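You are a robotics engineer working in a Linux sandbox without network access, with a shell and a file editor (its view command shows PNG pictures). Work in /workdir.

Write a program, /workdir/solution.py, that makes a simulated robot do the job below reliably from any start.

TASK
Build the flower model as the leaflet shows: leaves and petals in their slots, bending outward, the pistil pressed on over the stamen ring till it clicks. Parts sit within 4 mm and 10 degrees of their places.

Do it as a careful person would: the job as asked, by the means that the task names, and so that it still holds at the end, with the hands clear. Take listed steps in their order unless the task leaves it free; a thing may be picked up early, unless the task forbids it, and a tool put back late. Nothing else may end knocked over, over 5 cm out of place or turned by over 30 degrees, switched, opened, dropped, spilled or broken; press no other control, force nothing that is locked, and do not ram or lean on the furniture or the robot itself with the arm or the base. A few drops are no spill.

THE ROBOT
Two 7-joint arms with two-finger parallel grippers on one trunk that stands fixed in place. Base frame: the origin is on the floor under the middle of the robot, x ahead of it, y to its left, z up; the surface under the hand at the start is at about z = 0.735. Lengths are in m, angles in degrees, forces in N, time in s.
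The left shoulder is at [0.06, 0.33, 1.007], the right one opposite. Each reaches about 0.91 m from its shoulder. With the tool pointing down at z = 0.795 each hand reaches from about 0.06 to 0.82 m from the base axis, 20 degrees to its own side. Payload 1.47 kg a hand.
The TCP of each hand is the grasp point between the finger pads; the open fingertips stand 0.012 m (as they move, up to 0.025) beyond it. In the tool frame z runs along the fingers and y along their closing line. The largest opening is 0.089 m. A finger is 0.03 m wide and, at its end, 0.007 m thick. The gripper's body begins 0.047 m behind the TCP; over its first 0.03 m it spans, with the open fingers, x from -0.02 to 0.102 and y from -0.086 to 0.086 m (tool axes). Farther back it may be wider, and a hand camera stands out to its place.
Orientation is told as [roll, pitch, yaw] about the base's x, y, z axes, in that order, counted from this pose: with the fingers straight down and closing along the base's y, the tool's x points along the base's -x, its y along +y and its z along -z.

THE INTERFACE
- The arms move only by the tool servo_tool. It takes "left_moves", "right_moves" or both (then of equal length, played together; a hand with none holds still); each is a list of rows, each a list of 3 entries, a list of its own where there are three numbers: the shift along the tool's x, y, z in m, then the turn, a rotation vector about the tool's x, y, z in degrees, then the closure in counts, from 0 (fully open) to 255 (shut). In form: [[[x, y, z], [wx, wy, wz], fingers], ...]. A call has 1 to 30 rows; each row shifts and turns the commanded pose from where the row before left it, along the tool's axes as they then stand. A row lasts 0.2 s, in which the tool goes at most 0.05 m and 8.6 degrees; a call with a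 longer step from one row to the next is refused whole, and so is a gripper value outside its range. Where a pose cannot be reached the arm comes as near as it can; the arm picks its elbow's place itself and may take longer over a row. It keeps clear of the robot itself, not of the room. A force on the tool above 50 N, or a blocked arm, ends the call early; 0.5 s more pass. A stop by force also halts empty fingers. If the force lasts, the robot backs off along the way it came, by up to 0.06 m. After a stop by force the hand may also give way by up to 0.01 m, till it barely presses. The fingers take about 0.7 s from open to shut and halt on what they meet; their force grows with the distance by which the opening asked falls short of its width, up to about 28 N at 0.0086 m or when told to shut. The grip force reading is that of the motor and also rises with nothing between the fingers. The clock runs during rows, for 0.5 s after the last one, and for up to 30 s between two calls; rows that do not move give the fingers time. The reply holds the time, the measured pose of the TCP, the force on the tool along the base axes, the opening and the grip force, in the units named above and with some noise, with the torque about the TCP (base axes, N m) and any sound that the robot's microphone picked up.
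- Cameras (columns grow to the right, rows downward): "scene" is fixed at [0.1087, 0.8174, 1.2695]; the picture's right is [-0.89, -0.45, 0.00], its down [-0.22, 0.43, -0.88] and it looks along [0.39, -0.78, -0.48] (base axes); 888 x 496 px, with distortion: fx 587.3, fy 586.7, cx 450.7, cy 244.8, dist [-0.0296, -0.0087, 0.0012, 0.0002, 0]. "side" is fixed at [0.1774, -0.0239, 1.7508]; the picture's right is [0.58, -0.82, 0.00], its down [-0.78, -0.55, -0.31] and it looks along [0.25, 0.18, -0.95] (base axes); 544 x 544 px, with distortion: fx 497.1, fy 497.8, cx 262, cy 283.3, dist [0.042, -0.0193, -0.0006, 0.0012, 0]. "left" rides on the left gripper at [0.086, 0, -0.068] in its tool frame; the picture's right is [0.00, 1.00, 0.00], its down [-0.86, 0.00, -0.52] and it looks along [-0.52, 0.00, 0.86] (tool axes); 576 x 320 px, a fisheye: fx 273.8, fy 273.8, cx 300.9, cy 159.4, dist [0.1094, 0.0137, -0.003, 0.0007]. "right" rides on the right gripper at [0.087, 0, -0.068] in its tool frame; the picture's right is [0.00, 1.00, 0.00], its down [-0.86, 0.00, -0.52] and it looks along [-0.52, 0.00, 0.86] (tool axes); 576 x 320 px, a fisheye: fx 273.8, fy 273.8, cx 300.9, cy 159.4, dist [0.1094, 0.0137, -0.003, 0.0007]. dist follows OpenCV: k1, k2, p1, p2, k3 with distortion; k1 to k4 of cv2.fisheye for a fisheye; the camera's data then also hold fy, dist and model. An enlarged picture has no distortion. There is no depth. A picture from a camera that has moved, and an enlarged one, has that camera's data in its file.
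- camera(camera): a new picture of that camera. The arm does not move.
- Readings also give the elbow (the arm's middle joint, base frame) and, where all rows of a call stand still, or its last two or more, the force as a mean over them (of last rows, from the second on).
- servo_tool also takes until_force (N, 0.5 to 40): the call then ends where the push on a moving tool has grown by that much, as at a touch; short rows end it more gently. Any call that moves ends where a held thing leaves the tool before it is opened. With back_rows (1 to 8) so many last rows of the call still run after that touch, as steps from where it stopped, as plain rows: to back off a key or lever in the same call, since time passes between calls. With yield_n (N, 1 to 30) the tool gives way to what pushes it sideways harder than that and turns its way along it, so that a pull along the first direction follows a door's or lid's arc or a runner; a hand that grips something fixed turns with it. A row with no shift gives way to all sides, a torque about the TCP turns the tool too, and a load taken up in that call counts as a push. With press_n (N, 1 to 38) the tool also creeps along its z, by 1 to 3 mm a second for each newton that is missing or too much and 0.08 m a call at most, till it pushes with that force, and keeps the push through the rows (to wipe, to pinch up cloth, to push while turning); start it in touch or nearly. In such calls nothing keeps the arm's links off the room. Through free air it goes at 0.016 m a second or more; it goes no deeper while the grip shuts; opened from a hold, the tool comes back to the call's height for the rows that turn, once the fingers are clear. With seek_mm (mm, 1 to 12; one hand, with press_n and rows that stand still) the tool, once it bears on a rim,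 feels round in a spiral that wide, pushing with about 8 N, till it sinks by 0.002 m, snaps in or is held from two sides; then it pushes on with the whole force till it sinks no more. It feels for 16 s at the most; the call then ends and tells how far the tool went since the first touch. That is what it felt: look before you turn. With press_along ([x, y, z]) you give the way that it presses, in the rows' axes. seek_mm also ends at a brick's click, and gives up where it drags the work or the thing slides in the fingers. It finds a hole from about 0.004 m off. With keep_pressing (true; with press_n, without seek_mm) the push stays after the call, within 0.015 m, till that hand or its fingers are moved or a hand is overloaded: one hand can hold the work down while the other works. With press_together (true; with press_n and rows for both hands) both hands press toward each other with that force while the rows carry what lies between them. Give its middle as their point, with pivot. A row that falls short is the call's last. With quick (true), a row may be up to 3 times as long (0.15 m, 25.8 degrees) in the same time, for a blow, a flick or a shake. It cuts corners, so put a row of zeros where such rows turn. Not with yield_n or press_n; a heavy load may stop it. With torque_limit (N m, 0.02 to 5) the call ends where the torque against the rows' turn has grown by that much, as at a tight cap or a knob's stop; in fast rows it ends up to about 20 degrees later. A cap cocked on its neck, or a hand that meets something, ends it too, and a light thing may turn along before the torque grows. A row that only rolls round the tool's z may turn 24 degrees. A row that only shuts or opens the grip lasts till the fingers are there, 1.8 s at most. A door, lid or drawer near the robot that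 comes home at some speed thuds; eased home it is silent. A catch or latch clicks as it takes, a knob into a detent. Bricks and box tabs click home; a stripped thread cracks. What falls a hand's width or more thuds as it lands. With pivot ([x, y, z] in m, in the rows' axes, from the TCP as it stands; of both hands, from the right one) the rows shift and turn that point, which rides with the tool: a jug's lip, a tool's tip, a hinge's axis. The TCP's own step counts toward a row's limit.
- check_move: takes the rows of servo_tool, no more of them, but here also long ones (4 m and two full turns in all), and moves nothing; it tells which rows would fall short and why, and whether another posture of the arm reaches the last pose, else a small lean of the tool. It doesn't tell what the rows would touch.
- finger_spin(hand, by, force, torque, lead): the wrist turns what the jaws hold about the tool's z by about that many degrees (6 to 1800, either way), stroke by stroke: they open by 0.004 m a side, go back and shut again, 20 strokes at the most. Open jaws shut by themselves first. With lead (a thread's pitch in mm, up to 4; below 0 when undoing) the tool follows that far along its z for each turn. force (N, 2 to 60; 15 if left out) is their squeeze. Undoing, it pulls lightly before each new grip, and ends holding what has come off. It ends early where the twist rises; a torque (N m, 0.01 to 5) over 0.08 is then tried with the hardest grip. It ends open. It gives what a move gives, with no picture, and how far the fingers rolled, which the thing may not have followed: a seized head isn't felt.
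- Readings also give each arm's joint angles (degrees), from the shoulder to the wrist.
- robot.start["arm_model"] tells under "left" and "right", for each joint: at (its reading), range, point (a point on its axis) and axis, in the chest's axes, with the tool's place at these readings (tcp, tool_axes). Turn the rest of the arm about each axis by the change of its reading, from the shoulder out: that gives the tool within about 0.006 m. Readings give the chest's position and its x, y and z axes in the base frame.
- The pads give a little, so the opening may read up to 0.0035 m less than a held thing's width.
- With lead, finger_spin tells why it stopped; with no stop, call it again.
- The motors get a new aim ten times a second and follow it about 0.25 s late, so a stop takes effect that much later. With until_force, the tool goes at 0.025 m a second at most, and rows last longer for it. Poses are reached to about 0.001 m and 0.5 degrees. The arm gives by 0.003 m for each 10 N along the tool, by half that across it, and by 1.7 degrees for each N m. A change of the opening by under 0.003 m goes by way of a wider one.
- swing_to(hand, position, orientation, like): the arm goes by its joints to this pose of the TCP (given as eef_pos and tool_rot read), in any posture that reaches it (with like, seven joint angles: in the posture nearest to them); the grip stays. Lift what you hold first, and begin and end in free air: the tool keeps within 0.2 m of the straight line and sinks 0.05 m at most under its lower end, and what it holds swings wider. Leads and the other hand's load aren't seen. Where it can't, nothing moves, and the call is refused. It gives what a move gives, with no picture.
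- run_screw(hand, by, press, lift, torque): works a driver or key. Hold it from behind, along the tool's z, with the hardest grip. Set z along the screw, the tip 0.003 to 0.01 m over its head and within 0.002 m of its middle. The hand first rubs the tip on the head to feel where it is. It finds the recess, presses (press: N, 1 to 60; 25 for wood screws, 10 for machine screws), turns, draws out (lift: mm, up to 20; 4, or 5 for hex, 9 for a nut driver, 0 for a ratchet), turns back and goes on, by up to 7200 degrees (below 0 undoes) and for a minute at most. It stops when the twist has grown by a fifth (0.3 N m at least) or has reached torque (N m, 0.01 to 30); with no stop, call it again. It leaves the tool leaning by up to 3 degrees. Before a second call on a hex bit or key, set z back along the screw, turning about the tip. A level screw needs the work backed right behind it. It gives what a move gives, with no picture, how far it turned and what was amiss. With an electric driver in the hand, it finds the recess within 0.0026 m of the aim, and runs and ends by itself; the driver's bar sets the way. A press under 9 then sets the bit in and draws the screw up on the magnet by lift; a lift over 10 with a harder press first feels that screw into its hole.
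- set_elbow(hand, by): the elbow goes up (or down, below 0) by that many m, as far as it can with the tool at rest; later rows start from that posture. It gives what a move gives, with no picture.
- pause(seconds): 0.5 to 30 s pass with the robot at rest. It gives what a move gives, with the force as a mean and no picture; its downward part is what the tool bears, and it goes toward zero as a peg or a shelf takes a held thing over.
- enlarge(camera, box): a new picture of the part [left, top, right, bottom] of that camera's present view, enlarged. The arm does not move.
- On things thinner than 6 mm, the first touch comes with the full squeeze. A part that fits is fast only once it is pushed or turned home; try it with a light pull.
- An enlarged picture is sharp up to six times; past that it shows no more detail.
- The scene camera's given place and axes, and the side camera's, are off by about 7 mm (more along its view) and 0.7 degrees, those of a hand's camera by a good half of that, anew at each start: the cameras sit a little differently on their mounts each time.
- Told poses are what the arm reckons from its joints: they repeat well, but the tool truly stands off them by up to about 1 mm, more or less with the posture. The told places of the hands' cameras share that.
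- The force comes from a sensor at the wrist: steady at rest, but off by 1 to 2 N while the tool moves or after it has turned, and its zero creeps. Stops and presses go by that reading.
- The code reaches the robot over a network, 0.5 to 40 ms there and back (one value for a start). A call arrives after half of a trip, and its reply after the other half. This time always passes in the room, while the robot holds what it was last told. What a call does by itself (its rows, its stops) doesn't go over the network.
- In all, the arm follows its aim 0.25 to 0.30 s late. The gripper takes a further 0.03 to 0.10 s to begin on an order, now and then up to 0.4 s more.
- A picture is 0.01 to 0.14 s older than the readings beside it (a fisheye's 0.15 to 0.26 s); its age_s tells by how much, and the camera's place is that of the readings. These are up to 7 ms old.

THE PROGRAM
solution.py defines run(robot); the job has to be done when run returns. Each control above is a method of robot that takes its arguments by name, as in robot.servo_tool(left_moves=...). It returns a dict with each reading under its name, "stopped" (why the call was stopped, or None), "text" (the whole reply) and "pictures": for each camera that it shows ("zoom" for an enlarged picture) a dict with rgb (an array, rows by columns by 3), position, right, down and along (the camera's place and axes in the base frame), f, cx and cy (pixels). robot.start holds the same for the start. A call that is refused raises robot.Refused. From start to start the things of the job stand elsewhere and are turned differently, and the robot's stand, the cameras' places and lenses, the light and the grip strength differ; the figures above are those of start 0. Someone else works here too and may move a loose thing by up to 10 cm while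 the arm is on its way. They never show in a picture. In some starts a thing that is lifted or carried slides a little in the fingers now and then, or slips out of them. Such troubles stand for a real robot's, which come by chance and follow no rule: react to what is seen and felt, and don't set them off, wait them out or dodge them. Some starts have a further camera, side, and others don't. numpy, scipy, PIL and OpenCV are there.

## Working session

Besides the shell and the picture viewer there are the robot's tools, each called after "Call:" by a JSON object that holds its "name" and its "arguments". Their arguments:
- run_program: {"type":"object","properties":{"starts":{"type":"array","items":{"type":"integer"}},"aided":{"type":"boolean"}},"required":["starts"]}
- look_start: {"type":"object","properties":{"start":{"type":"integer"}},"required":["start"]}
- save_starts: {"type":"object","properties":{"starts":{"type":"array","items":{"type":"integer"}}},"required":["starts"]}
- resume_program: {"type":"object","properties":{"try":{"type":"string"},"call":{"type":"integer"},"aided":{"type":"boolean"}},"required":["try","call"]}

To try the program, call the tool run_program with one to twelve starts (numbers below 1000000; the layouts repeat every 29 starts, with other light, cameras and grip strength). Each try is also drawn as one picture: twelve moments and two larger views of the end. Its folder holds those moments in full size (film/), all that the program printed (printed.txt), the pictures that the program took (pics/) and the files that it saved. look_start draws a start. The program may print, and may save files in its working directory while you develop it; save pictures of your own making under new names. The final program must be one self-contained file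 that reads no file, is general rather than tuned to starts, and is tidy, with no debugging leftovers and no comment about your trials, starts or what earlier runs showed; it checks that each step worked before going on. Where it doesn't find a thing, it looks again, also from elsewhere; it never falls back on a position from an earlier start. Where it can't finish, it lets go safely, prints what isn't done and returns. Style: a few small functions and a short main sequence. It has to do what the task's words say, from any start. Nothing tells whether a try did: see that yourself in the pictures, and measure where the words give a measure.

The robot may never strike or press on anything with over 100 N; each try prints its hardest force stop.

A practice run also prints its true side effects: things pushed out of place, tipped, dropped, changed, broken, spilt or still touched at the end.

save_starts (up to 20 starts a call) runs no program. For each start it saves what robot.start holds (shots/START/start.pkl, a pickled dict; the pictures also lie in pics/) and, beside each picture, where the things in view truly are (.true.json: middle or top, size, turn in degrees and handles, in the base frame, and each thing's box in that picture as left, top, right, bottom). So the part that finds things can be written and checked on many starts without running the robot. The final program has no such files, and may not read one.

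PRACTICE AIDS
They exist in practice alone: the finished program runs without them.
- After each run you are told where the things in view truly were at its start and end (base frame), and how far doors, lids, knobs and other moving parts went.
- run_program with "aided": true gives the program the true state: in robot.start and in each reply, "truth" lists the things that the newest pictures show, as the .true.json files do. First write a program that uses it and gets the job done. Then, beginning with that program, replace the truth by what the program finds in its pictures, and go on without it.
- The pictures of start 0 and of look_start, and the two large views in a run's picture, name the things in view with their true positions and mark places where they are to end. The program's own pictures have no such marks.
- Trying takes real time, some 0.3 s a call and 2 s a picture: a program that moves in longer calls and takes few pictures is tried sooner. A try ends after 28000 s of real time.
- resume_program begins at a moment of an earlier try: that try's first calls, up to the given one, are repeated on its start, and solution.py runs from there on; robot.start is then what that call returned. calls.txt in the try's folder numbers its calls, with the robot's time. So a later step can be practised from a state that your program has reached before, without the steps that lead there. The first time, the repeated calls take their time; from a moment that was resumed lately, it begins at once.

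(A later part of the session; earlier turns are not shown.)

```bash
cd /workdir && ls && wc -l src/*.py dev/rec.py && cat build.sh && cat dev/rec.py && ls runs 2>/dev/null | tail -3
```

```text
build.sh
dev
pics
runs
shots
solution.py
src
src_v2
src_v3
start0
tools_list.py
tools_list2.py
  233 src/1_shapes.py
  193 src/2_vision.py
  194 src/3_arms.py
  149 src/4_finding.py
  391 src/5_planning.py
  164 src/6_bench.py
  240 src/7_actions.py
   51 dev/rec.py
 1615 total
cd /workdir && cat src/*.py dev/rec.py > solution.py && python -m pyflakes solution.py 2>/dev/null; python -c "import ast;ast.parse(open('/workdir/solution.py').read())"


# ======== dev recorder
import pickle as _pk, time as _tm, traceback as _tb
_LOG = []; _TXT = []; _STATES = []; _PICS = []
MOST_ROUNDS = 34; MOST_SETBACKS = 6
def _fmt(x):
    if isinstance(x, np.ndarray) and x.shape == (4, 4): return str(np.round(x[:3, 3] * 1e3, 1).tolist()) + str(np.round(Rotation.from_matrix(x[:3, :3]).as_rotvec(True), 1).tolist())
    if isinstance(x, (np.ndarray, float, np.floating)): return str(np.round(np.float64(x), 3 if np.abs(x).max() < 1.1 else 1).tolist())
    if isinstance(x, Grasp):
        k = int(np.abs(x.pinch.holds - x.hold).sum((1, 2)).argmin())
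        w = list(product(range(-175, 180, 10), (0, 180), (-7, 0, 7), (5, 10)))[k]
        t, o = x.aim()
        return f"w={x.pinch.width} way={w} tilt={np.degrees(np.arccos(-t[2, 2])):.0f} open={o:.3f} skew={x.skew} direct={x.direct}"
    if isinstance(x, Bench):
        _STATES.append(dict(call=len(_LOG), things=[(t.kind.name, t.pose) for t in x.things], clutter=np.float32(x.clutter), roomy=x.roomy, mounts=[h.mount.pose for h in x.hands], clicked=x.clicked, tried=list(x.tried)))
        return f"state{len(_STATES) - 1}"
    if isinstance(x, list) and x and isinstance(x[0], list) and x[0] and isinstance(x[0][0], Sighting):
        ims = {}
        for s in sum(x, []):
            im = ims.setdefault(id(s.view), np.uint8(np.clip(s.view.light * 170 * (1.1, 1, .85), 0, 255))[..., ::-1].copy())
            for q in s.view.project(s.outline()[0])[0]: cv2.circle(im, tuple(np.int32(q * 16).tolist()), 14, (255, 255, 0), -1, cv2.LINE_AA, 4)
        h = max(i.shape[0] for i in ims.values()); name = f"f{len(_PICS)}"
        _PICS.append(cv2.imencode('.jpg', np.hstack([np.pad(i, ((0, h - i.shape[0]), (0, 0), (0, 0))) for i in ims.values()]), [1, 80])[1])
        return name
    return str(x)
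def note(*a):
    _TXT.append(f"[{len(_LOG)} {_LOG[-1][3] if _LOG else 0}] " + " ".join(map(_fmt, a)))
class _Rec:
    def __init__(s, r): s.r = r; s.start = r.start; s.Refused = r.Refused; s.t = 0
    def __getattr__(s, n):
        def f(**k):
            try: o = getattr(s.r, n)(**k)
            except s.r.Refused as e:
                _LOG.append((n, k, str(e), s.t)); note('REFUSED', n, e); raise
            s.t = o.get('clock', s.t)
            c = dict(o); c['pictures'] = {a: {x: y for x, y in p.items() if x != 'rgb'} for a, p in o['pictures'].items()}
            _LOG.append((n, k, c, s.t))
            for l in o['text'].split('\n'):
                if n not in ('enlarge', 'camera') and not l.startswith(('left_', 'right_', 'clock', 'chest', 'left joints', 'right joints', 'stops so far')): note('   >>', l[:150])
            return o
        return f
_run = run
def run(robot):
    t = _tm.process_time()
    try: _run(_Rec(robot))
    except Exception: note(_tb.format_exc()); raise
    finally:
        note('cpu', _tm.process_time() - t)
        _pk.dump((dict(robot.start), _LOG), open('log.pkl', 'wb')); open('notes.txt', 'w').write('\n'.join(_TXT) + '\n')
        _pk.dump((_STATES, _PICS), open('states.pkl', 'wb'))
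013_start282
013_start283
013_start284
```

```bash
cd /workdir && cat src/6_*.py src/7_*.py
```

```text
# ---------------------------------------------------------------- keeping track

VANTAGES = ((0.45, 0.22), (0.56, 0.2), (0.36, 0.4))
STEADY = slack((0.002, 0.002, 0.0002), (0.01, 0.01, 0.7))
IN_HAND = slack(0.004, 4)
SHAKE = slack(0.0007, 0.08)


class Bench:
    """The two hands, and what is known of the things on the table."""

    def __init__(self, robot):
        readings = dict(robot.start)
        self.hands = [Hand(robot, name, readings) for name in ("left", "right")]
        self.stand = self.clutter = self.roomy = None
        self.parts, self.tried = [], []
        self.calibrated = self.clicked = False

    @property
    def things(self):
        return [self.stand] + self.parts

    def seated(self):
        """The parts that are in place, by their seats. The pistil counts once it has clicked."""
        return {seat: part for seat, part in product(SEATS, self.parts)
                if seat.holds(part, self.stand) and (self.clicked or part.kind is not PISTIL)}

    def loose(self):
        return [part for part in self.parts if part not in self.seated().values()]

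    def empty_seats(self):
        return [seat for seat in SEATS if seat not in self.seated()]

    def obstacles(self, but):
        return Obstacles(np.concatenate([self.clutter] + [t.points for t in self.things if t not in but]))

    def free_places(self, lane, parts):
        """A few handy spots of bare table for one of the parts, off the lane that is kept for the stand."""
        taken = np.concatenate([thing.points[::5, :2] for thing in self.things if [thing] != parts])
        free = self.roomy[(cdist(self.roomy[:, :2], taken).min(1) > 0.075) & (self.roomy[:, 0] > 0.35)
                          & (cdist(self.roomy, lane).min(1) > 0.18)]
        if not len(free):
            raise Setback("no free place on the table")
        wishes = [(x, y * side) for x, y in ((0.44, 0.28), (0.38, 0.15), (0.58, 0.15)) for side in (1, -1)]
        return free[np.unique(cdist(wishes, free[:, :2]).argmin(1))]

    def doubt(self, frame):
        """A cost for trying again what has just been tried."""
        return sum(1.5 for other in self.tried if alike(frame, other, 0.025, 25))

    def other(self, hand):
        return self.hands[hand is self.hands[0]]

    def shift_stand(self, frame):
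        for thing in (*self.seated().values(), self.stand):
            thing.pose = frame @ inv(self.stand.pose) @ thing.pose

    def look(self, target, radius):
        """A view of a ball from each hand."""
        views = [hand.enlarge(hand.zoom_box(np.array(target), radius)) for hand in self.hands]
        for view, hand in product(views, self.hands):
            view.hide(hand)
        return views

    def overview(self, x, y):
        """Views of the whole work area from high above it."""
        for hand in sorted(self.hands, key=lambda hand: hand.side * hand.pose[1, 3]):
            eye, target = (x, y * hand.side, 1.35), (x + 0.01, 0.77 * y * hand.side, TABLE)
            hand.swing(hand.viewpoint(eye, target, (1, 0, 0)))
            if hand.closure:
                hand.grip(WIDEST)
        hand.servo(hand.still(1))
        return [view for side in (1, -1) for view in self.look((x + 0.14, (y + 0.04) * side, TABLE), 0.34)]

    def park(self, hand):
        """Takes a hand out of the way, to where it sees the stand from the side."""
        aside = hand.viewpoint((0.4, 0.5 * hand.side, 1.13), self.stand.middle, (0, 0, -1))
        if not alike(hand.pose, aside, 0.02, 10):
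            hand.swing(aside)
            hand.servo(hand.still(1))

    def sight_fingers(self):
        """Finds how each camera sits on its hand from the open fingertips."""
        sightings = []
        for hand in self.hands:
            seen = sight(Thing(FINGERS, hand.pose), [hand.enlarge([160, 170, 440, 320])])
            fit(seen, {hand.mount: slack(0.005, 0.3)}, 60)
            sightings += seen
        return sightings

    def settle_stand(self, views, fingers):
        """Fits the stand and what sits on it, and with `fingers` the cameras' mounts; gives the match."""
        before, riders = self.stand.pose, self.parts
        free = {self.stand: ON_TABLE} | {view.shake: SHAKE for view in views}
        free |= {hand.mount: slack(0.004, 0.5) for hand in self.hands if fingers}
        seen = sight(self.stand, views, riders)
        fit(seen + fingers, free, 30)
        for part in riders:
            part.pose = self.stand.pose @ inv(before) @ part.pose
        self.parts = [part for part in riders if not self.follow({part: LOOSE}, views, 12)]
        note("riders", [(inv(self.stand.pose @ seat.pose) @ part.pose)[2, 3].round(4).item() for seat, part in self.seated().items()])
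        for seat, part in self.seated().items():
            part.pose = seat.goal_for(part, self.stand)
        note("stand", self.stand.pose[:3, 3], np.degrees(np.arctan2(*self.stand.pose[1::-1, 0])), match(seen))
        return match(seen)

    def follow(self, free, views, reach=25):
        """Fits things anew. Gives those that no view shows well: they keep their poses."""
        before = {thing: thing.pose for thing in free}
        sightings = [sight(thing, views, self.things) for thing in free]
        fit(sum(sightings, []), free | {view.shake: SHAKE for view in views}, reach)
        note("follow", [(t.kind.name, np.round(t.middle * 1e3, 1).tolist(), [f"{s.matched:.0f}/{s.expected:.0f}" for s in seen]) for t, seen in zip(free, sightings)], sightings)
        lost = [thing for thing, seen in zip(free, sightings) if max(match([one]) for one in seen) < 0.65]
        for thing in lost:
            thing.pose = before[thing]
        return lost

    def survey(self, vantage):
        """Looks the table over from above, and the stand from above and from both sides."""
        tiles = self.overview(*VANTAGES[vantage % len(VANTAGES)])
        fingers = [] if self.calibrated else self.sight_fingers()
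        self.parts = list(self.seated().values())
        self.locate_stand(tiles)
        centre = self.stand.pose[:3, 3] + (0, 0, 0.09)
        views = self.look(centre, 0.12)
        for hand in self.hands:
            self.park(hand)
        if self.settle_stand(views + self.look(centre, 0.12), fingers) < 0.75:
            raise Setback("the stand is not where it seemed to be")
        self.calibrated = True
        for kind in (PETAL, PISTIL, LEAF, RING):
            for _ in range(count(SEATS, kind) - count(self.parts, kind)):
                self.parts += filter(None, [find(kind, tiles, self.things)])
        self.clutter, self.roomy = clutter(tiles)
        note("survey", [(p.kind.name, np.round(p.middle * 1e3).astype(int).tolist()) for p in self.loose()], "seated", [SEATS.index(s) for s in self.seated()], self)

    def locate_stand(self, tiles):
        """Finds the stand at first, and again if it has been moved."""
        self.stand = self.stand or find(STAND, tiles, [], least_match=0.55)
        if self.stand is None:
            raise Setback("the stand is not in sight")
        guess = Thing(STAND, self.stand.pose)
        seen = sight(guess, tiles, self.parts)
        fit(seen, {guess: STEADY}, 8)
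        if match(seen) < 0.8:
            found = find(STAND, tiles, [])
            self.shift_stand(found.pose if found else traced(self.things, tiles))

    def measure(self, thing, reach=20):
        """Takes a close look at a thing with both cameras."""
        if self.follow({thing: ON_TABLE if thing is self.stand else LOOSE}, self.look(thing.middle, 0.08), reach):
            raise Setback(f"the {thing.kind.name} is not where it should be")

    def inspect(self, part):
        """Takes a close look at the stand and a part that is held at it."""
        views = self.look((2 * part.middle + self.stand.middle) / 3, 0.1)
        if self.stand in self.follow({part: IN_HAND, self.stand: STEADY}, views, 20):
            raise Setback("the stand has moved")


def count(items, kind):
    return sum(item.kind is kind for item in items)


# ---------------------------------------------------------------- handling

FEELING_ABOUT = ((0, 0), (0, 0), (1.2, 0), (-1.2, 0), (0, 1.2), (0, -1.2))
CLEAR_OF_FLOWER = 0.125
MOST_SETBACKS = 10
MOST_ROUNDS = 70


def take(bench, grasp):
    """Goes down to a thing, looks whether it still lies there, and shuts the fingers on it."""
    hand, thing = grasp.hand, grasp.part
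    note("take", hand.name, thing.kind.name, thing.middle, grasp)
    planned, opening = grasp.aim()
    bench.tried.append(planned)
    hand.swing_over(planned)
    hand.grip(opening)
    hand.move(standoff(planned), until_force=8)
    bench.measure(thing)
    tool, _ = grasp.aim()
    note("   shift", (tool - planned)[:3, 3] * 1e3, apart(planned, tool)[1])
    if not alike(planned, tool, 0.008, 15):
        raise Setback(f"the {thing.kind.name} has moved")
    hand.slide(between(tool, standoff(tool), 0.7), 0.005, until_force=5)
    hand.slide(tool, 0.004, until_force=5)
    if not alike(hand.pose, tool, 0.004, 5):
        raise Setback(f"the fingers met something beside the {thing.kind.name}")
    hand.grip(0)
    note("   width", hand.opening, hand.readings[hand.name + "_contact_force"])
    if not hand.holding or abs(hand.opening - grasp.pinch.width) > 0.008:
        raise Setback(f"the fingers missed the {thing.kind.name}")


def lift(hand):
    if hand.pose[2, 3] < CRUISE - 0.04:
        low = hand.pose
        hand.move(raised(low, 0.04), 0.008)
        hand.travel(raised(low, min(CLEAR_OF_FLOWER, CRUISE - low[2, 3])))
        hand.travel(hand.gate(low))


def leave(hand, opening):
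    tool = hand.pose
    hand.grip(opening)
    hand.move(standoff(tool), 0.008)
    hand.travel(hand.gate(tool))


def lay_down(bench, hand, tool):
    note("lay down", tool[:3, 3])
    bench.tried.append(tool)
    lift(hand)
    bench.park(bench.other(hand))
    hand.swing_over(tool)
    for height, step in ((0.02, 0.03), (0, 0.002)):
        if hand.slide(raised(tool, height), step, until_force=4)["stopped"]:
            break
    leave(hand, 0.065)


def drag(bench, part):
    """Draws a part that cannot be gripped into the open, with the shut fingertips on it."""
    hand, tool, shift = plan_drag(bench, part)
    note("drag", hand.name, part.kind.name, part.middle, shift, tool[:3, 2])
    bench.tried.append(tool)
    hand.swing_over(tool)
    hand.grip(0)
    hand.move(raised(tool, 0.02), until_force=6)
    if hand.slide(raised(tool, -0.015), 0.002, until_force=3)["stopped"]:
        hand.slide(raised(hand.pose, -0.8 * MM), MM)
        hand.slide(pose(shift) @ hand.pose, 0.005, until_force=6)
    lift(hand)


def seating_pose(bench, hand, part, seat):
    """The tool pose that puts a held part, as last seen, in a seat."""
    return seat.goal_for(part, bench.stand) @ inv(part.pose) @ hand.pose


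def bring_over(bench, grasp, seats):
    """Swings a held part over the seat that suits its grip best, and sees how it sits in the fingers."""
    hand, part, obstacles = grasp.hand, grasp.part, bench.obstacles([grasp.part])
    opening = grasp.pinch.width + 0.002
    options = [(ease(hand, goal[None] @ grasp.hold, opening)[0], seat, goal @ grasp.hold)
               for seat in seats for goal in seat.goals(bench.stand.pose)]
    seat, tool = cheapest(options, lambda seat, tool: (obstacles.cost(hand, tool, opening), (seat, tool)),
                          f"the way to the {part.kind.name}'s seat is blocked")
    lift(hand)
    hand.swing_over(tool)
    bench.other(hand).swing(plan_watch(bench, grasp, tool))
    hand.servo(hand.still(1))
    part.pose = hand.pose @ inv(grasp.hold)
    bench.measure(part, reach=50)
    tool = seating_pose(bench, hand, part, seat)
    note("   seat", SEATS.index(seat), "in hand", inv(grasp.pinch.contact) @ grasp.hold @ inv(hand.pose) @ part.pose @ grasp.pinch.contact, "gap", obstacles.gap(tool, opening) * 1e3)
    if obstacles.gap(tool, opening) < -0.0025 or hand.posture(tool)[0] == np.inf:
        raise Setback(f"the {part.kind.name} sits badly in the fingers")
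    return seat


def steer(hand, part, tool, step, force=None):
    """Moves a held part near the stand; given a force, it stops at a touch."""
    hold = inv(hand.pose) @ part.pose
    hand.slide(tool, step, force)
    part.pose = hand.pose @ hold
    if not hand.holding:
        raise Setback(f"the {part.kind.name} slipped out")


def push_home(bench, hand, part, tool):
    """Pushes a held part down, harder once it has gone in a little; the pistil till it clicks."""
    hand.heard_click = False
    steer(hand, part, raised(tool, -MM), MM, 6)
    if part.kind is PISTIL:
        if not hand.heard_click:
            steer(hand, part, raised(tool, -0.006), MM, 15)
        bench.clicked = hand.heard_click
    elif 0.002 < (hand.pose - tool)[2, 3] < 0.0105:
        steer(hand, part, raised(tool, -MM), MM, 9)


def insert(bench, hand, part, seat):
    """Lowers a held part into its seat till it is felt and seen to sit there."""
    steer(hand, part, raised(seating_pose(bench, hand, part, seat), CLEAR_OF_FLOWER), 0.03)
    for offset in FEELING_ABOUT:
        steer(hand, part, raised(seating_pose(bench, hand, part, seat), seat.depth + 0.012), 0.03, 6)
        bench.inspect(part)
        aside = (bench.stand.pose @ seat.pose)[:3, :2] @ offset * MM
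        tool = pose(aside) @ seating_pose(bench, hand, part, seat)
        note("   hover", inv(bench.stand.pose @ seat.pose) @ part.pose)
        steer(hand, part, raised(tool, seat.depth + 0.003), 0.003, 5)
        push_home(bench, hand, part, tool)
        note("   left to go", (bench.stand.pose @ seat.pose)[:3, :3].T @ (hand.pose - tool)[:3, 3] * 1e3, hand.readings[hand.name + "_contact_force"])
        bench.inspect(part)
        note("   sits", inv(bench.stand.pose @ seat.pose) @ part.pose)
        home = bench.clicked if part.kind is PISTIL else alike(hand.pose, tool, 0.0035, 5)
        if home and seat.holds(part, bench.stand, 0.0055):
            return
        steer(hand, part, raised(hand.pose, 0.012), 0.003, 8)
    raise Setback(f"the {part.kind.name} does not go in")


def release(bench, hand, part):
    """Opens the fingers as far as the neighbours let them, and draws back."""
    obstacles = bench.obstacles([part])
    openings = np.minimum(hand.opening + np.array([0.028, 0.02, 0.014, 0.008, 0.004]), WIDEST)
    leave(hand, next((o for o in openings if obstacles.gap(hand.pose, o) > 0.0015), openings[-1]))


def handle(bench, planner, seats):
    """Takes a part to one of the seats; if its grip does not allow that, lays it down handier."""
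    grasp = planner.grasp(may_seat=bool(seats))
    if grasp is None:
        return drag(bench, planner.parts[len(bench.tried) % len(planner.parts)])
    take(bench, grasp)
    try:
        if grasp.direct:
            seat = bring_over(bench, grasp, seats)
            insert(bench, grasp.hand, grasp.part, seat)
            grasp.part.pose = seat.goal_for(grasp.part, bench.stand)
            release(bench, grasp.hand, grasp.part)
            bench.tried.clear()
    finally:
        if grasp.hand.holding:
            lay_down(bench, grasp.hand, planner.place(grasp))


def add_part(bench):
    """Works on a part of the leaflet's next step."""
    seats = [seat for seat in bench.empty_seats() if seat.step == bench.empty_seats()[0].step]
    parts = [part for part in bench.loose() if part.kind is seats[0].kind]
    if not parts:
        raise Setback(f"no {seats[0].kind.name} is in sight")
    goals = [goal for seat in seats for goal in seat.goals(bench.stand.pose)]
    handle(bench, Planner(bench, parts, goals, [bench.stand.pose[:3, 3]]), seats)


def carry_stand(bench, site, lane):
    """Carries the stand by its peg, just above whatever lies along the lane."""
    grasp = plan_carry(bench, site)
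    points = bench.obstacles([bench.stand, *bench.seated().values()]).points
    height = points[cdist(points[:, :2], lane[:, :2]).min(1) < 0.07, 2].max(initial=TABLE) - TABLE + 0.01
    take(bench, grasp)
    hand, hold = grasp.hand, inv(bench.stand.pose) @ grasp.hand.pose
    hand.move(raised(hand.pose, min(height, 0.04)), 0.003)
    hand.move(raised(site @ hold, min(height, 0.04)), 0.012, until_force=6)
    hand.slide(site @ hold, 0.002, until_force=8)
    bench.shift_stand(site)
    leave(hand, 0.03)


def fetch_stand(bench):
    """Lays aside a part that is in the stand's way, or else brings the stand to a handy site."""
    site, lane, blocking = plan_site(bench)
    note("site", site[:3, 3], [p.kind.name for p in blocking])
    bench.tried.append(site)
    if blocking:
        goals = [goal for seat in SEATS if seat.kind is blocking[0].kind for goal in seat.goals(site)]
        handle(bench, Planner(bench, blocking[:1], goals[:3], lane), [])
    else:
        carry_stand(bench, site, lane)
    bench.tried.clear()


def withdraw(hand):
    """After a setback: sets down what the hand still holds, and takes the hand up into free air."""
    with suppress(Setback):
        if hand.holding:
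            hand.slide(raised(hand.pose, TABLE + 0.03 - hand.pose[2, 3]), 0.02, until_force=3)
            hand.grip(hand.opening + 0.015)
        if hand.pose[2, 3] < CRUISE - 0.06:
            hand.slide(standoff(hand.pose), 0.008, until_force=10)
        if hand.pose[2, 3] < CRUISE - 0.03:
            hand.slide(hand.gate(hand.pose), 0.03)


def run(robot):
    bench = Bench(robot)
    setbacks = 0
    for _ in range(MOST_ROUNDS):
        try:
            bench.survey(vantage=max(setbacks - 1, 0))
            if not bench.empty_seats():
                print("The flower is built.")
                return
            if handy(bench.stand) or count(bench.seated(), RING):
                add_part(bench)
            else:
                fetch_stand(bench)
            setbacks = 0
        except Setback as setback:
            print(f"Setback: {setback}")
            note("SETBACK", setback)
            for hand in bench.hands:
                withdraw(hand)
            setbacks += 1
            if setbacks == MOST_SETBACKS:
                break
    print("Not done:", ", ".join(f"{seat.kind.name} of step {seat.step}" for seat in bench.empty_seats()))
```

```bash
cd /workdir && cat src/2_*.py src/3_*.py src/4_*.py
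```

```text
# ---------------------------------------------------------------- pictures

# Hue, its spread (degrees) and least strength of each colour, counted from the table's colour.
COLOURS = {"pink": (-30, 35, 0.28), "green": (137, 33, 0.22), "lime": (110, 15, 0.33),
           "orange": (82, 14, 0.42), "blue": (-125, 30, 0.21), "deep blue": (-125, 30, 0.55)}
# Pale colours: their tint, and how far it may be off.
TINTS = {"white": (-0.11 - 0.11j, 0.14), "paper": (-0.1 - 0.1j, 0.1), "wood": (0.09 + 0.09j, 0.19)}
FAR = np.float32(9)
SHADING = 0.7
FAINT = 0.003
SHARP = 1.5


def sample(image, pixels, order=0, outside=0):
    return ndimage.map_coordinates(image, [pixels[..., 1], pixels[..., 0]], order=order, cval=outside)


class View:
    """An enlarged picture from a hand camera, its colours told relative to the table's."""

    def __init__(self, picture, hand):
        axes = np.column_stack([picture[axis] for axis in ("right", "down", "along")])
        self.told = pose(picture["position"], Rotation.from_matrix(axes).as_matrix())
        self.mount, self.shake = hand.mount, Thing(None, np.eye(4))
        self.focal, self.centre = picture["f"], (picture["cx"], picture["cy"])
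        self.light = cv2.GaussianBlur(np.float32(picture["rgb"] / hand.table_colour), (0, 0), 0.7)
        red, green, blue = np.log(self.light + 0.04).transpose(2, 0, 1)
        self.chroma = red - green + 1j * (green - blue)
        self.range = np.full(red.shape, FAR)
        self.fields = {}

    @property
    def pose(self):
        return self.told @ self.mount.pose @ self.shake.pose

    def project(self, points):
        """Pixels and depths of points."""
        local = carry(inv(self.pose), points)
        depths = np.maximum(local[..., 2], 0.005)
        return local[..., :2] / depths[..., None] * self.focal + self.centre, depths

    def hide(self, hand):
        """Marks what a gripper covers."""
        for pixels, depths in map(self.project, carry(hand.pose, hand_corners(hand.opening, MM))):
            if depths.min() > 0.01:
                cv2.fillConvexPoly(self.range, cv2.convexHull(np.int32(pixels)), 0)

    def mask(self, colour):
        if colour in TINTS:
            tint, spread = TINTS[colour]
            return (self.light[..., 1] > 0.3) & (abs(self.chroma - tint) < spread)
        if colour == "black":
            return self.light.max(2) < 0.4
        hue, spread, least = COLOURS[colour]
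        off = np.angle(self.chroma * np.exp(-1j * np.radians(hue)), deg=True)
        return (abs(off) < spread) & (abs(self.chroma) > least)

    def field(self, colour):
        """Distance in pixels to the border of a colour, below zero inside it."""
        if colour not in self.fields:
            mask = cv2.medianBlur(np.uint8(self.mask(colour)), 3)
            inner, outer = (cv2.distanceTransform(m, cv2.DIST_L2, 5) - 0.5 for m in (mask, 1 - mask))
            signed = np.clip(np.where(mask, -inner, outer), -90, 90)
            self.fields[colour] = cv2.GaussianBlur(signed, (0, 0), 0.8)
        return self.fields[colour]

    def edges(self, pixels, normals):
        """How far along their normals pixels lie beyond the nearest sharp edge, and how clear it is."""
        if not len(pixels):
            return np.zeros((2, 0))
        steps = np.arange(-5, 5.1, 0.5)
        spots = np.float32(pixels[:, None] + steps[:, None] * normals[:, None])
        across = cv2.remap(self.light, spots, None, cv2.INTER_CUBIC, borderMode=cv2.BORDER_REPLICATE)
        inner, change = unit(across[:, 4:5]), np.diff(across, axis=1)
        change = norm(change - SHADING * inner * (change * inner).sum(2, keepdims=True), axis=2)
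        middles = steps[1:] - 0.25
        peak = middles[np.argmax(change * np.exp(-middles ** 2 / 12), axis=1)]
        bump = change ** 2 * np.exp(-(middles - peak[:, None]) ** 2 / 2) + 1e-9
        contrast = bump.sum(1) / (across.mean((1, 2)) + 0.2) ** 2
        return -(bump @ middles) / bump.sum(1), contrast ** 2 / (contrast ** 2 + FAINT ** 2)

    def draw(self, mesh, frame):
        """The depth picture of a shape."""
        pixels, depths = self.project(carry(frame, mesh.points))
        quads, depths = np.int32(pixels * 16)[mesh.faces], depths[mesh.faces].mean(1)
        image = np.full_like(self.range, FAR)
        for face in np.argsort(-depths):
            cv2.fillConvexPoly(image, quads[face], depths[face], cv2.LINE_8, 4)
        return image

    def clear_range(self, colour, things):
        """How far each pixel sees before things cover it; things of the colour blind it."""
        clear = self.range
        for thing in things:
            clear = np.minimum(clear, self.draw(thing.kind.body, thing.pose) + 0.012)
            if colour in thing.kind.looks:
                clear[self.draw(thing.kind.looks[colour], thing.pose) < FAR] = 0
        return cv2.erode(clear, np.ones((5, 5)))


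class Sighting:
    """One coloured shape of a thing in a view, among other things that may cover it."""

    def __init__(self, view, thing, mesh, colour, others):
        self.view, self.thing, self.mesh, self.field = view, thing, mesh, view.field(colour)
        self.matched = self.expected = 0
        self.others = [other for other in others if other is not thing]
        self.range = view.clear_range(colour, self.others)
        if mesh is LABEL_MESH:
            self.range = np.minimum(self.range, view.draw(CROWN_MESH, thing.pose))

    def overlap(self):
        """The shape's visible pixels that have its colour, less those that have not."""
        return -np.sign(self.field[self.view.draw(self.mesh, self.thing.pose) < self.range]).sum()

    def outline(self):
        """The visible rim: its points, their outward normals in the picture, and their weights."""
        mesh, points = self.mesh, carry(self.thing.pose, self.mesh.points)
        pixels, depths = self.view.project(points)
        quads = pixels[mesh.faces]
        a, b = quads[:, 2] - quads[:, 0], quads[:, 3] - quads[:, 1]
        facing = np.sign(a[:, 0] * b[:, 1] - a[:, 1] * b[:, 0])[mesh.edge_faces]
        rim = facing.prod(1) < 0
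        edges = mesh.edges[rim]
        run = pixels[edges[:, 1]] - pixels[edges[:, 0]]
        normals = unit(run[:, ::-1] * (1, -1)) * facing[rim, :1]
        middles, beside = points[edges].mean(1), pixels[edges].mean(1) + 2 * normals
        keep = ((sample(self.view.draw(mesh, self.thing.pose), beside) == FAR)
                & (sample(self.range, beside) > depths[edges].mean(1)))
        for other in self.others[:1]:
            keep &= ~sunk_in(other, middles)
        return middles[keep], normals[keep], np.minimum(norm(run[keep], axis=1), 15) / 10

    def misfit(self, reach):
        """Distances from the rim to the edges in the picture, their weights, and their slopes.

        From afar the border of the colour leads to the edges; from close by the nearest edge counts.
        """
        view = self.view
        points, normals, lengths = self.outline()
        pixels, depths = view.project(points)
        inner, border, outer = (sample(self.field, pixels + k * normals, 1, 99) for k in (-1, 0, 1))
        agrees = (outer - inner > 0.8) & (outer < 99)
        if reach <= SHARP:
            border, agrees = 0 * border, 5
        beyond, clearness = view.edges(pixels - border[:, None] * normals, normals)
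        gaps = border + beyond
        close = (abs(gaps) < 1 + 0.3 * MM * view.focal / depths) & (clearness > 0.3) & (inner < 2)
        self.matched, self.expected = lengths @ close, lengths.sum()

        def slopes(about):
            axes = about[:3, None, :3].T
            moves = np.r_[axes + 0 * points, np.cross(axes, points - about[:3, 3])]
            return ((view.project(points + 1e-5 * moves)[0] - pixels) * normals).sum(2).T / 1e-5

        by_camera = -slopes(view.pose)
        return (gaps, lengths * clearness * agrees / (1 + (gaps / reach) ** 2) ** 2,
                {self.thing: slopes(self.thing.pose), view.mount: by_camera, view.shake: by_camera})


def sight(thing, views, others=()):
    return [Sighting(view, thing, mesh, colour, others)
            for view in views for colour, mesh in thing.kind.looks.items()]


def slack(shift, degrees):
    """How far a pose may be off along and about its own axes."""
    return np.r_[np.ones(3) * shift, np.ones(3) * np.radians(degrees)]


def fit(sightings, free, reach=25):
    """Moves the poses in `free` (thing: slack) till the rims lie on their colours' borders."""
    scale = np.concatenate(list(free.values()))
    total = np.zeros(len(scale))
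    for near in np.r_[np.geomspace(reach, 2.5, 9), [SHARP] * 4]:
        trust = 1 + near ** 2 / 8
        normal, pull = np.eye(len(scale)) * trust, total.copy()
        for seen in sightings:
            gaps, weights, slopes = seen.misfit(near)
            rows = np.hstack([slopes.get(thing, np.zeros((len(gaps), 6))) for thing in free]) * scale
            normal += rows.T @ (rows * weights[:, None])
            pull += rows.T @ (weights * gaps)
        step = -np.linalg.solve(normal, pull)
        total += step
        for thing, move in zip(free, (step * scale).reshape(-1, 6)):
            thing.pose = thing.pose @ nudge(move)


def match(sightings):
    """The share of the rims that the last fit found where it expected them."""
    return sum(s.matched for s in sightings) / max(sum(s.expected for s in sightings), 12)


# ---------------------------------------------------------------- arms

UPPER_ARM = np.array([0.0525, 0, 0.293])
FOREARM = np.array([-0.0775, 0, 0.3425])
WRIST = np.array([-0.076, 0, 0.247])
CAMERA = pose((0.086, 0, -0.068)) @ turn("y", -31) @ turn("z", 90)
WIDEST = 0.0888
CRUISE = TABLE + 0.31


def spins(axis, angles):
    return Rotation.from_rotvec(np.outer(angles, np.eye(3)[axis])).as_matrix()


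class Hand:
    """One arm with its gripper and camera. Both hands share one dict of readings."""

    def __init__(self, robot, name, readings):
        self.robot, self.name, self.readings = robot, name, readings
        self.side = 1 if name == "left" else -1
        model = robot.start["arm_model"][name]
        self.shoulder = np.add(model["point"][0], robot.start["chest position"])
        self.limits = np.array(model["range"])
        self.mount = Thing(None, np.eye(4))
        self.table_colour = np.median(robot.start["pictures"][name]["rgb"][:120, 150:430], (0, 1))
        self.closure, self.heard_click = 0, False

    @property
    def pose(self):
        lean = turn("xyz", self.readings[self.name + "_tool_rot"])
        return pose(self.readings[self.name + "_eef_pos"]) @ lean @ turn("y", 180)

    @property
    def opening(self):
        return self.readings[self.name + "_gripper_width"]

    @property
    def holding(self):
        return self.closure == 255 and self.opening > 0.002

    def stretch(self, poses):
        """How far from the shoulder tool poses put the wrist, at the least."""
        along = poses[..., :3, 2]
        arm = poses[..., :3, 3] - WRIST[2] * along - self.shoulder
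        return np.hypot((arm * along).sum(-1), norm(np.cross(arm, along), axis=-1) + WRIST[0])

    def strain(self, poses):
        """A quick measure of how awkward tool poses are; infinite where out of reach."""
        along, stretch = poses[..., :3, 2], self.stretch(poses)
        back = poses[..., :3, 3] - WRIST[2] * along
        across = -self.side * np.where(self.side * along[..., 1] > 0, back[..., 1], poses[..., 1, 3])
        cost = (1 + along[..., 2] + 20 * np.maximum(stretch - 0.59, 0)
                + 8 * np.maximum(0.3 - stretch, 0) + 8 * np.maximum(across - 0.08, 0))
        return np.where((stretch < 0.642) & (across < 0.2) & (back[..., 0] > 0.16), cost, np.inf)

    def pose_at(self, joints):
        angles = joints * np.resize((-self.side, 1), 7)
        upper, fore = turn("ZYZ", angles[:3]), turn("y", angles[3])
        return (pose(self.shoulder) @ upper @ pose(UPPER_ARM) @ fore @ pose(FOREARM)
                @ turn("ZY", angles[4:6]) @ pose(WRIST) @ turn("z", angles[6] - 180))

    def postures(self, target):
        """Joint angles, elbows and wrists of the postures that reach a tool pose."""
        q7 = np.radians(np.arange(-168, 169, 4.0)).repeat(4)
        wrist_flip, shoulder_flip = np.arange(len(q7)) % 2, np.arange(len(q7)) // 2 % 2
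        link6 = target[:3, :3] @ spins(2, np.pi - q7)
        wrist = target[:3, 3] - link6 @ WRIST
        span = np.einsum("nji,nj->ni", link6, wrist - self.shoulder)
        upper, fore = norm(UPPER_ARM), norm(FOREARM)
        bend = ((span ** 2).sum(1) - upper ** 2 - fore ** 2) / (2 * upper * fore)
        q4 = np.arccos(UPPER_ARM @ FOREARM / upper / fore) + np.arccos(np.clip(bend, -1, 1))
        arm = spins(1, -q4) @ UPPER_ARM + FOREARM
        sine = -span[:, 1] / arm[:, 0]
        q5 = np.arctan2(sine, (1 - 2 * wrist_flip) * np.sqrt(np.maximum(1 - sine ** 2, 0)))
        q6 = np.arctan2(arm[:, 0] * np.cos(q5), arm[:, 2]) - np.arctan2(span[:, 0], span[:, 2])
        link3 = link6 @ spins(1, -q6) @ spins(2, -q5) @ spins(1, -q4)
        q1 = np.arctan2(link3[:, 1, 2], link3[:, 0, 2]) + np.pi * shoulder_flip
        q2 = np.arccos(np.clip(link3[:, 2, 2], -1, 1)) * (1 - 2 * shoulder_flip)
        q3 = np.arctan2(link3[:, 2, 1], -link3[:, 2, 0]) + np.pi * shoulder_flip
        joints = np.degrees(np.c_[q1, q2, q3, q4, q5, q6, q7])
        joints[:, ::2] *= -self.side
        real = (abs(bend) < 1) & (abs(sine) < 1)
        return (joints[real] + 180) % 360 - 180, self.shoulder + link3[real] @ UPPER_ARM, wrist[real]

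    def posture(self, target):
        """The best posture for a tool pose (elbow up, wrist bent down): cost, joints, forearm."""
        joints, elbow, wrist = self.postures(target)
        if not len(joints):
            return np.inf, None, None
        room = np.minimum(joints - self.limits[:, 0], self.limits[:, 1] - joints).min(1)
        sideways = unit(np.cross(wrist - self.shoulder, elbow - self.shoulder))
        upright = unit(np.cross(wrist - self.shoulder, (0, 0, 1)))
        height = wrist[:, 2] - TABLE
        cost = (1 - (sideways * upright).sum(1) + np.maximum(25 - room, 0) / 15
                + ((joints[:, [0, 2, 4]] / (250, 200, 250)) ** 2).sum(1)
                + 20 * np.maximum(0.14 - height, 0))
        cost[(room < 6) | (joints[:, 5] < 8) | (height < 0.095) | (elbow[:, 2] < TABLE + 0.2)] = np.inf
        best = cost.argmin()
        return cost[best], joints[best], np.linspace(wrist[best], elbow[best], 8)

    def gate(self, tool):
        """The pose in free air from which the hand goes down to a tool pose."""
        high = raised(tool, max(CRUISE - tool[2, 3], 0))
        inward = unit((self.shoulder - high[:3, 3] + WRIST[2] * high[:3, 2]) * (1, 1, 0))
        pulls = np.arange(0, 0.12, 0.02)
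        gates = np.array([pose(pull * inward) @ high for pull in pulls])
        return gates[np.argmin(np.maximum(self.stretch(gates), 0.625) + 0.01 * pulls)]

    def call(self, control, **arguments):
        try:
            reply = getattr(self.robot, control)(**arguments)
        except self.robot.Refused as refusal:
            raise Setback(f"{control} was refused: {refusal}") from None
        self.readings.update(reply)
        self.heard_click |= "snap" in reply["text"]
        return reply

    def servo(self, rows, **options):
        return self.call("servo_tool", **{self.name + "_moves": rows}, **options)

    def still(self, count):
        return [[[0, 0, 0], [0, 0, 0], self.closure]] * count

    def grip(self, opening):
        self.closure = int(np.clip(round(255 * (1 - opening / WIDEST)), 0, 255))
        self.servo(self.still(2))

    def slide(self, target, step, until_force=None):
        """Goes straight toward a pose, easing in and out, by at most `step` a row."""
        start = self.pose
        distance, angle = apart(start, target)
        count = int(np.clip(np.ceil(1.5 * max(distance / step, angle / 8)), 1, 28))
        shares = np.linspace(0, 1, count + 1)
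        path = [between(start, target, share) for share in shares ** 2 * (3 - 2 * shares)]
        moves = [inv(a) @ b for a, b in zip(path, path[1:])]
        rows = [[move[:3, 3].tolist(), Rotation.from_matrix(move[:3, :3]).as_rotvec(True).tolist(),
                 self.closure] for move in moves]
        return self.servo(rows + self.still(2), **({"until_force": until_force} if until_force else {}))

    def move(self, target, step=0.03, until_force=None):
        self.arrive(self.slide(target, step, until_force), target)

    def travel(self, target):
        """Goes through free air as near to a pose as the arm can."""
        self.arrive(self.slide(target, 0.03), self.pose)

    def swing(self, target, joints=None, splits=3):
        """Goes by the joints to a pose in free air; where the arm finds no way, in two legs."""
        joints = self.posture(target)[1] if joints is None else joints
        if joints is None:
            raise Setback("a pose is out of reach")
        lean = Rotation.from_matrix((target @ turn("y", 180))[:3, :3]).as_euler("xyz", degrees=True)
        try:
            reply = self.call("swing_to", hand=self.name, position=target[:3, 3].tolist(),
                              orientation=lean.tolist(), like=joints.tolist())
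        except Setback:
            if not splits:
                raise
            halfway = (joints + self.readings[self.name + "_joint angles"]) / 2
            self.swing(raised(self.gate(self.pose_at(halfway)), 0.03), halfway, splits - 1)
            self.swing(target, joints, splits - 1)
        else:
            self.arrive(reply, target)

    def swing_over(self, tool):
        self.swing(self.gate(tool), self.posture(tool)[1])

    def arrive(self, reply, target):
        if reply["stopped"] or not alike(self.pose, target, 0.008, 4):
            raise Setback((reply["stopped"] or "the arm fell short of a pose").split(";")[0])

    def viewpoint(self, eye, target, top):
        """The tool pose that puts the camera at `eye`, facing `target`, its top toward `top`."""
        along = unit(np.subtract(target, eye))
        right = unit(np.cross(along, top))
        camera = pose(eye, np.column_stack([right, np.cross(along, right), along]))
        return camera @ inv(CAMERA)

    def zoom_box(self, target, radius):
        """The part of the fisheye picture that shows a ball."""
        lens = self.robot.start["pictures"][self.name]
        camera = self.pose @ CAMERA
        square = carry(inv(camera), target) + radius * np.array([(1, 0, 0), (-1, 0, 0), (0, 1, 0), (0, -1, 0)])
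        angle = np.arctan2(norm(square[:, :2], axis=1), square[:, 2])[:, None]
        pixels = unit(square[:, :2]) * lens["f"] * angle * (1 + lens["dist"][0] * angle ** 2)
        pixels += (lens["cx"], lens["cy"])
        size = np.array(lens["rgb"].shape[1::-1])
        low = np.clip(pixels.min(0), 0, size - 40)
        return np.r_[low, np.clip(pixels.max(0), low + 40, size)].astype(int).tolist()

    def enlarge(self, box):
        return View(self.call("enlarge", camera=self.name, box=box)["pictures"]["zoom"], self)


# ---------------------------------------------------------------- finding things

ON_TABLE = slack((0.01, 0.01, 0.0003), (0.01, 0.01, 8))
LOOSE = slack(0.01, 15)


def grid(step, heights):
    """Points over the work area, indexed by x, y and height."""
    axes = np.arange(0.2, 1.05, step), np.arange(-0.72, 0.72, step), TABLE + np.array(heights)
    return np.stack(np.meshgrid(*axes, indexing="ij"), -1)


def spots(kind, views, known):
    """Places that show a kind's colour where no known thing is, the likeliest first."""
    def support(points):
        total = count = 0
        for view, clear, share in zip(views, ranges, shares):
            pixels, depths = view.project(points)
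            seen = sample(clear, pixels) > depths
            total, count = total + seen * np.sqrt(sample(share, pixels)), count + seen
        return total / np.maximum(count, 1.4)

    colour = next(iter(kind.looks))
    ranges = [view.clear_range(None, known) for view in views]
    shares = [cv2.GaussianBlur(np.float32((view.field(colour) < 0) & (view.clear_range(colour, known) > 0)),
                               (0, 0), kind.girth * view.focal / (view.pose[2, 3] - TABLE))
              for view in views]
    points = grid(0.008, [kind.heart[2]] if kind is STAND else np.arange(0.015, 0.2, 0.02)).reshape(-1, 3)
    around = np.mgrid[-8:9, -8:9, -4:16].reshape(3, -1).T * 0.002 * (1, 1, kind is not STAND)
    x, y, z = points.T
    score = support(points) * (x < 0.95) * (1 - 2.5 * (x - 0.45) ** 2 - y ** 2) * (1 - 2 * (z - TABLE))
    while score.max() > 0.08:
        near = points[score.argmax()] + around
        score[norm(points - points[score.argmax()], axis=1) < 0.045] = 0
        yield near[np.argmax(support(near) * (1 - 0.2 * near[:, 2]))]


def recognise(kind, spot, views, known):
    """The best fit of a kind of thing at a spot, and its match."""
    def posed(frame):
        return pose(spot) @ frame @ pose(-np.array(kind.heart))

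    def overlap(guess):
        thing.pose = guess
        return sum(seen.overlap() for seen in sightings)

    def refined(guess):
        thing.pose = guess
        fit(sightings, {thing: ON_TABLE if kind is STAND else LOOSE}, views[0].focal / 60)
        return match(sightings), thing.pose

    thing = Thing(kind, posed(np.eye(4)))
    sightings = sight(thing, views, known)
    guesses = [posed(turn("z", yaw) @ rest) for rest in kind.rests for yaw in range(0, 360, 20)]
    best = (0, thing.pose)
    for tried, guess in enumerate(sorted(guesses, key=overlap, reverse=True)[:16]):
        best = max(best, refined(guess), key=lambda result: result[0])
        if best[0] > 0.96 - 0.01 * tried:
            break
    return settled(Thing(kind, best[1])), best[0]


def settled(thing):
    """The anthers look the same either way up: the hub is the low end, if there is room for it."""
    if thing.kind is not RING:
        return thing
    twin = Thing(RING, thing.pose @ pose(2 * np.array(RING.heart)) @ turn("x", 180))
    return min(thing, twin, key=lambda ring: (ring.points[:, 2].min() < TABLE - 0.008, ring.middle[2]))


def supported(thing, known):
    """Whether a thing rests on the table, on something low or on the stand, as no printed picture does."""
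    near_stand = any(other.kind is STAND and norm((other.middle - thing.middle)[:2]) < 0.11 for other in known)
    return -0.012 < thing.foot - TABLE < (0.2 if near_stand else 0.05) and thing.middle[0] < 0.95


def find(kind, views, known, least_match=0.79):
    """One more thing of a kind, or None."""
    best, best_match = None, least_match
    for _, spot in zip(range(8), spots(kind, views, known)):
        showing = [view for view in views if sample(view.range, view.project(spot[None])[0])]
        thing, quality = recognise(kind, spot, showing or views, known)
        if quality > best_match and supported(thing, known):
            best, best_match = thing, quality
        if best_match > 0.85:
            break
    return best and Thing(kind, raised(best.pose, max(TABLE + MM - best.foot, 0) * (kind is not STAND)))


def traced(things, views):
    """The new pose of the first of some things that have been moved across the table as one."""
    shifts = np.arange(-0.12, 0.125, 0.01)
    turns = np.array([about(things[0].pose[:3, 3], turn("z", yaw)) for yaw in range(0, 360, 12)])
    moves = np.concatenate([pose((x, y, 0)) @ turns for x, y in product(shifts, shifts)])
    score = 0
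    for thing, view in product(things, views):
        for colour, mesh in thing.kind.looks.items():
            points = carry(thing.pose, mesh.points[::len(mesh.points) // 29])
            moved = np.einsum("mij,pj->mpi", moves[:, :3, :3], points) + moves[:, None, :3, 3]
            score = score + (sample(view.field(colour), view.project(moved)[0]) < 0).mean(1)
    return moves[score.argmax()] @ things[0].pose


def filled(mask, least, outline=cv2.convexHull):
    """The large patches of a mask, each filled out to its outline."""
    image = np.zeros(mask.shape, np.uint8)
    mask = np.uint8(ndimage.binary_opening(mask, iterations=2))
    for rim in cv2.findContours(mask, cv2.RETR_EXTERNAL, cv2.CHAIN_APPROX_SIMPLE)[0]:
        if cv2.contourArea(rim) > least:
            cv2.fillConvexPoly(image, np.int32(np.round(outline(rim))), 1)
    return image > 0


def votes(views, points, colour):
    """For each view: 1 where points show a colour, -1 where not, 0 where a hand or part covers them."""
    def image(view):
        parts = np.any([view.mask(name) for name in ("pink", "green", "lime", "orange")], 0)
        return np.where(view.mask(colour), 1, parts - 1) * (view.range > 0)

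    return np.array([sample(image(view), view.project(points)[0]) for view in views])


def leaflet_points(top, paper):
    """The leaflet as a slope that rises from the front edge of the paper seen on the table."""
    front = paper.argmax(0)
    edge = paper.any(0) & (abs(np.roll(front, 3) - np.roll(front, -3)) < 4)
    rise = np.arange(0, 0.3, 0.007)[:, None, None] * (0.45, 0, 0.89)
    return (top[front[edge], edge][::2] + rise).reshape(-1, 3)


def clutter(views):
    """Points on the boards, their sockets, the shirts and the leaflet; and roomy spots of table."""
    def show(points, colour):
        cast = votes(views, points, colour)
        return (cast.min(0) >= 0) & (cast.max(0) > 0)

    top, board, socket, shirt = np.moveaxis(grid(0.003, (0, 0.008, 0.02, 0.045)), 2, 0)
    shirts = ndimage.binary_dilation(filled(show(shirt, "deep blue"), 300), iterations=5)
    boards = filled(show(board, "blue") & ~shirts, 900, lambda rim: cv2.boxPoints(cv2.minAreaRect(rim)))
    sockets = ndimage.binary_erosion(boards, iterations=3) & show(socket, "wood")
    behind = (top[..., 0] > 0.6) & (abs(top[..., 1]) < 0.5) & ~boards
    table = filled(show(top, "wood"), 5000)
    paper = behind & table & (votes(views, top, "paper").max(0) > 0)
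    paper = filled(ndimage.binary_closing(paper), 2000)
    room = ndimage.distance_transform_edt(np.pad(table & ~(boards | shirts | paper), 1))[1:-1, 1:-1]
    return (np.r_[board[boards], socket[sockets], shirt[shirts][::3], leaflet_points(top, paper)],
            top[::7, ::7][room[::7, ::7] * 0.003 > 0.078])
```

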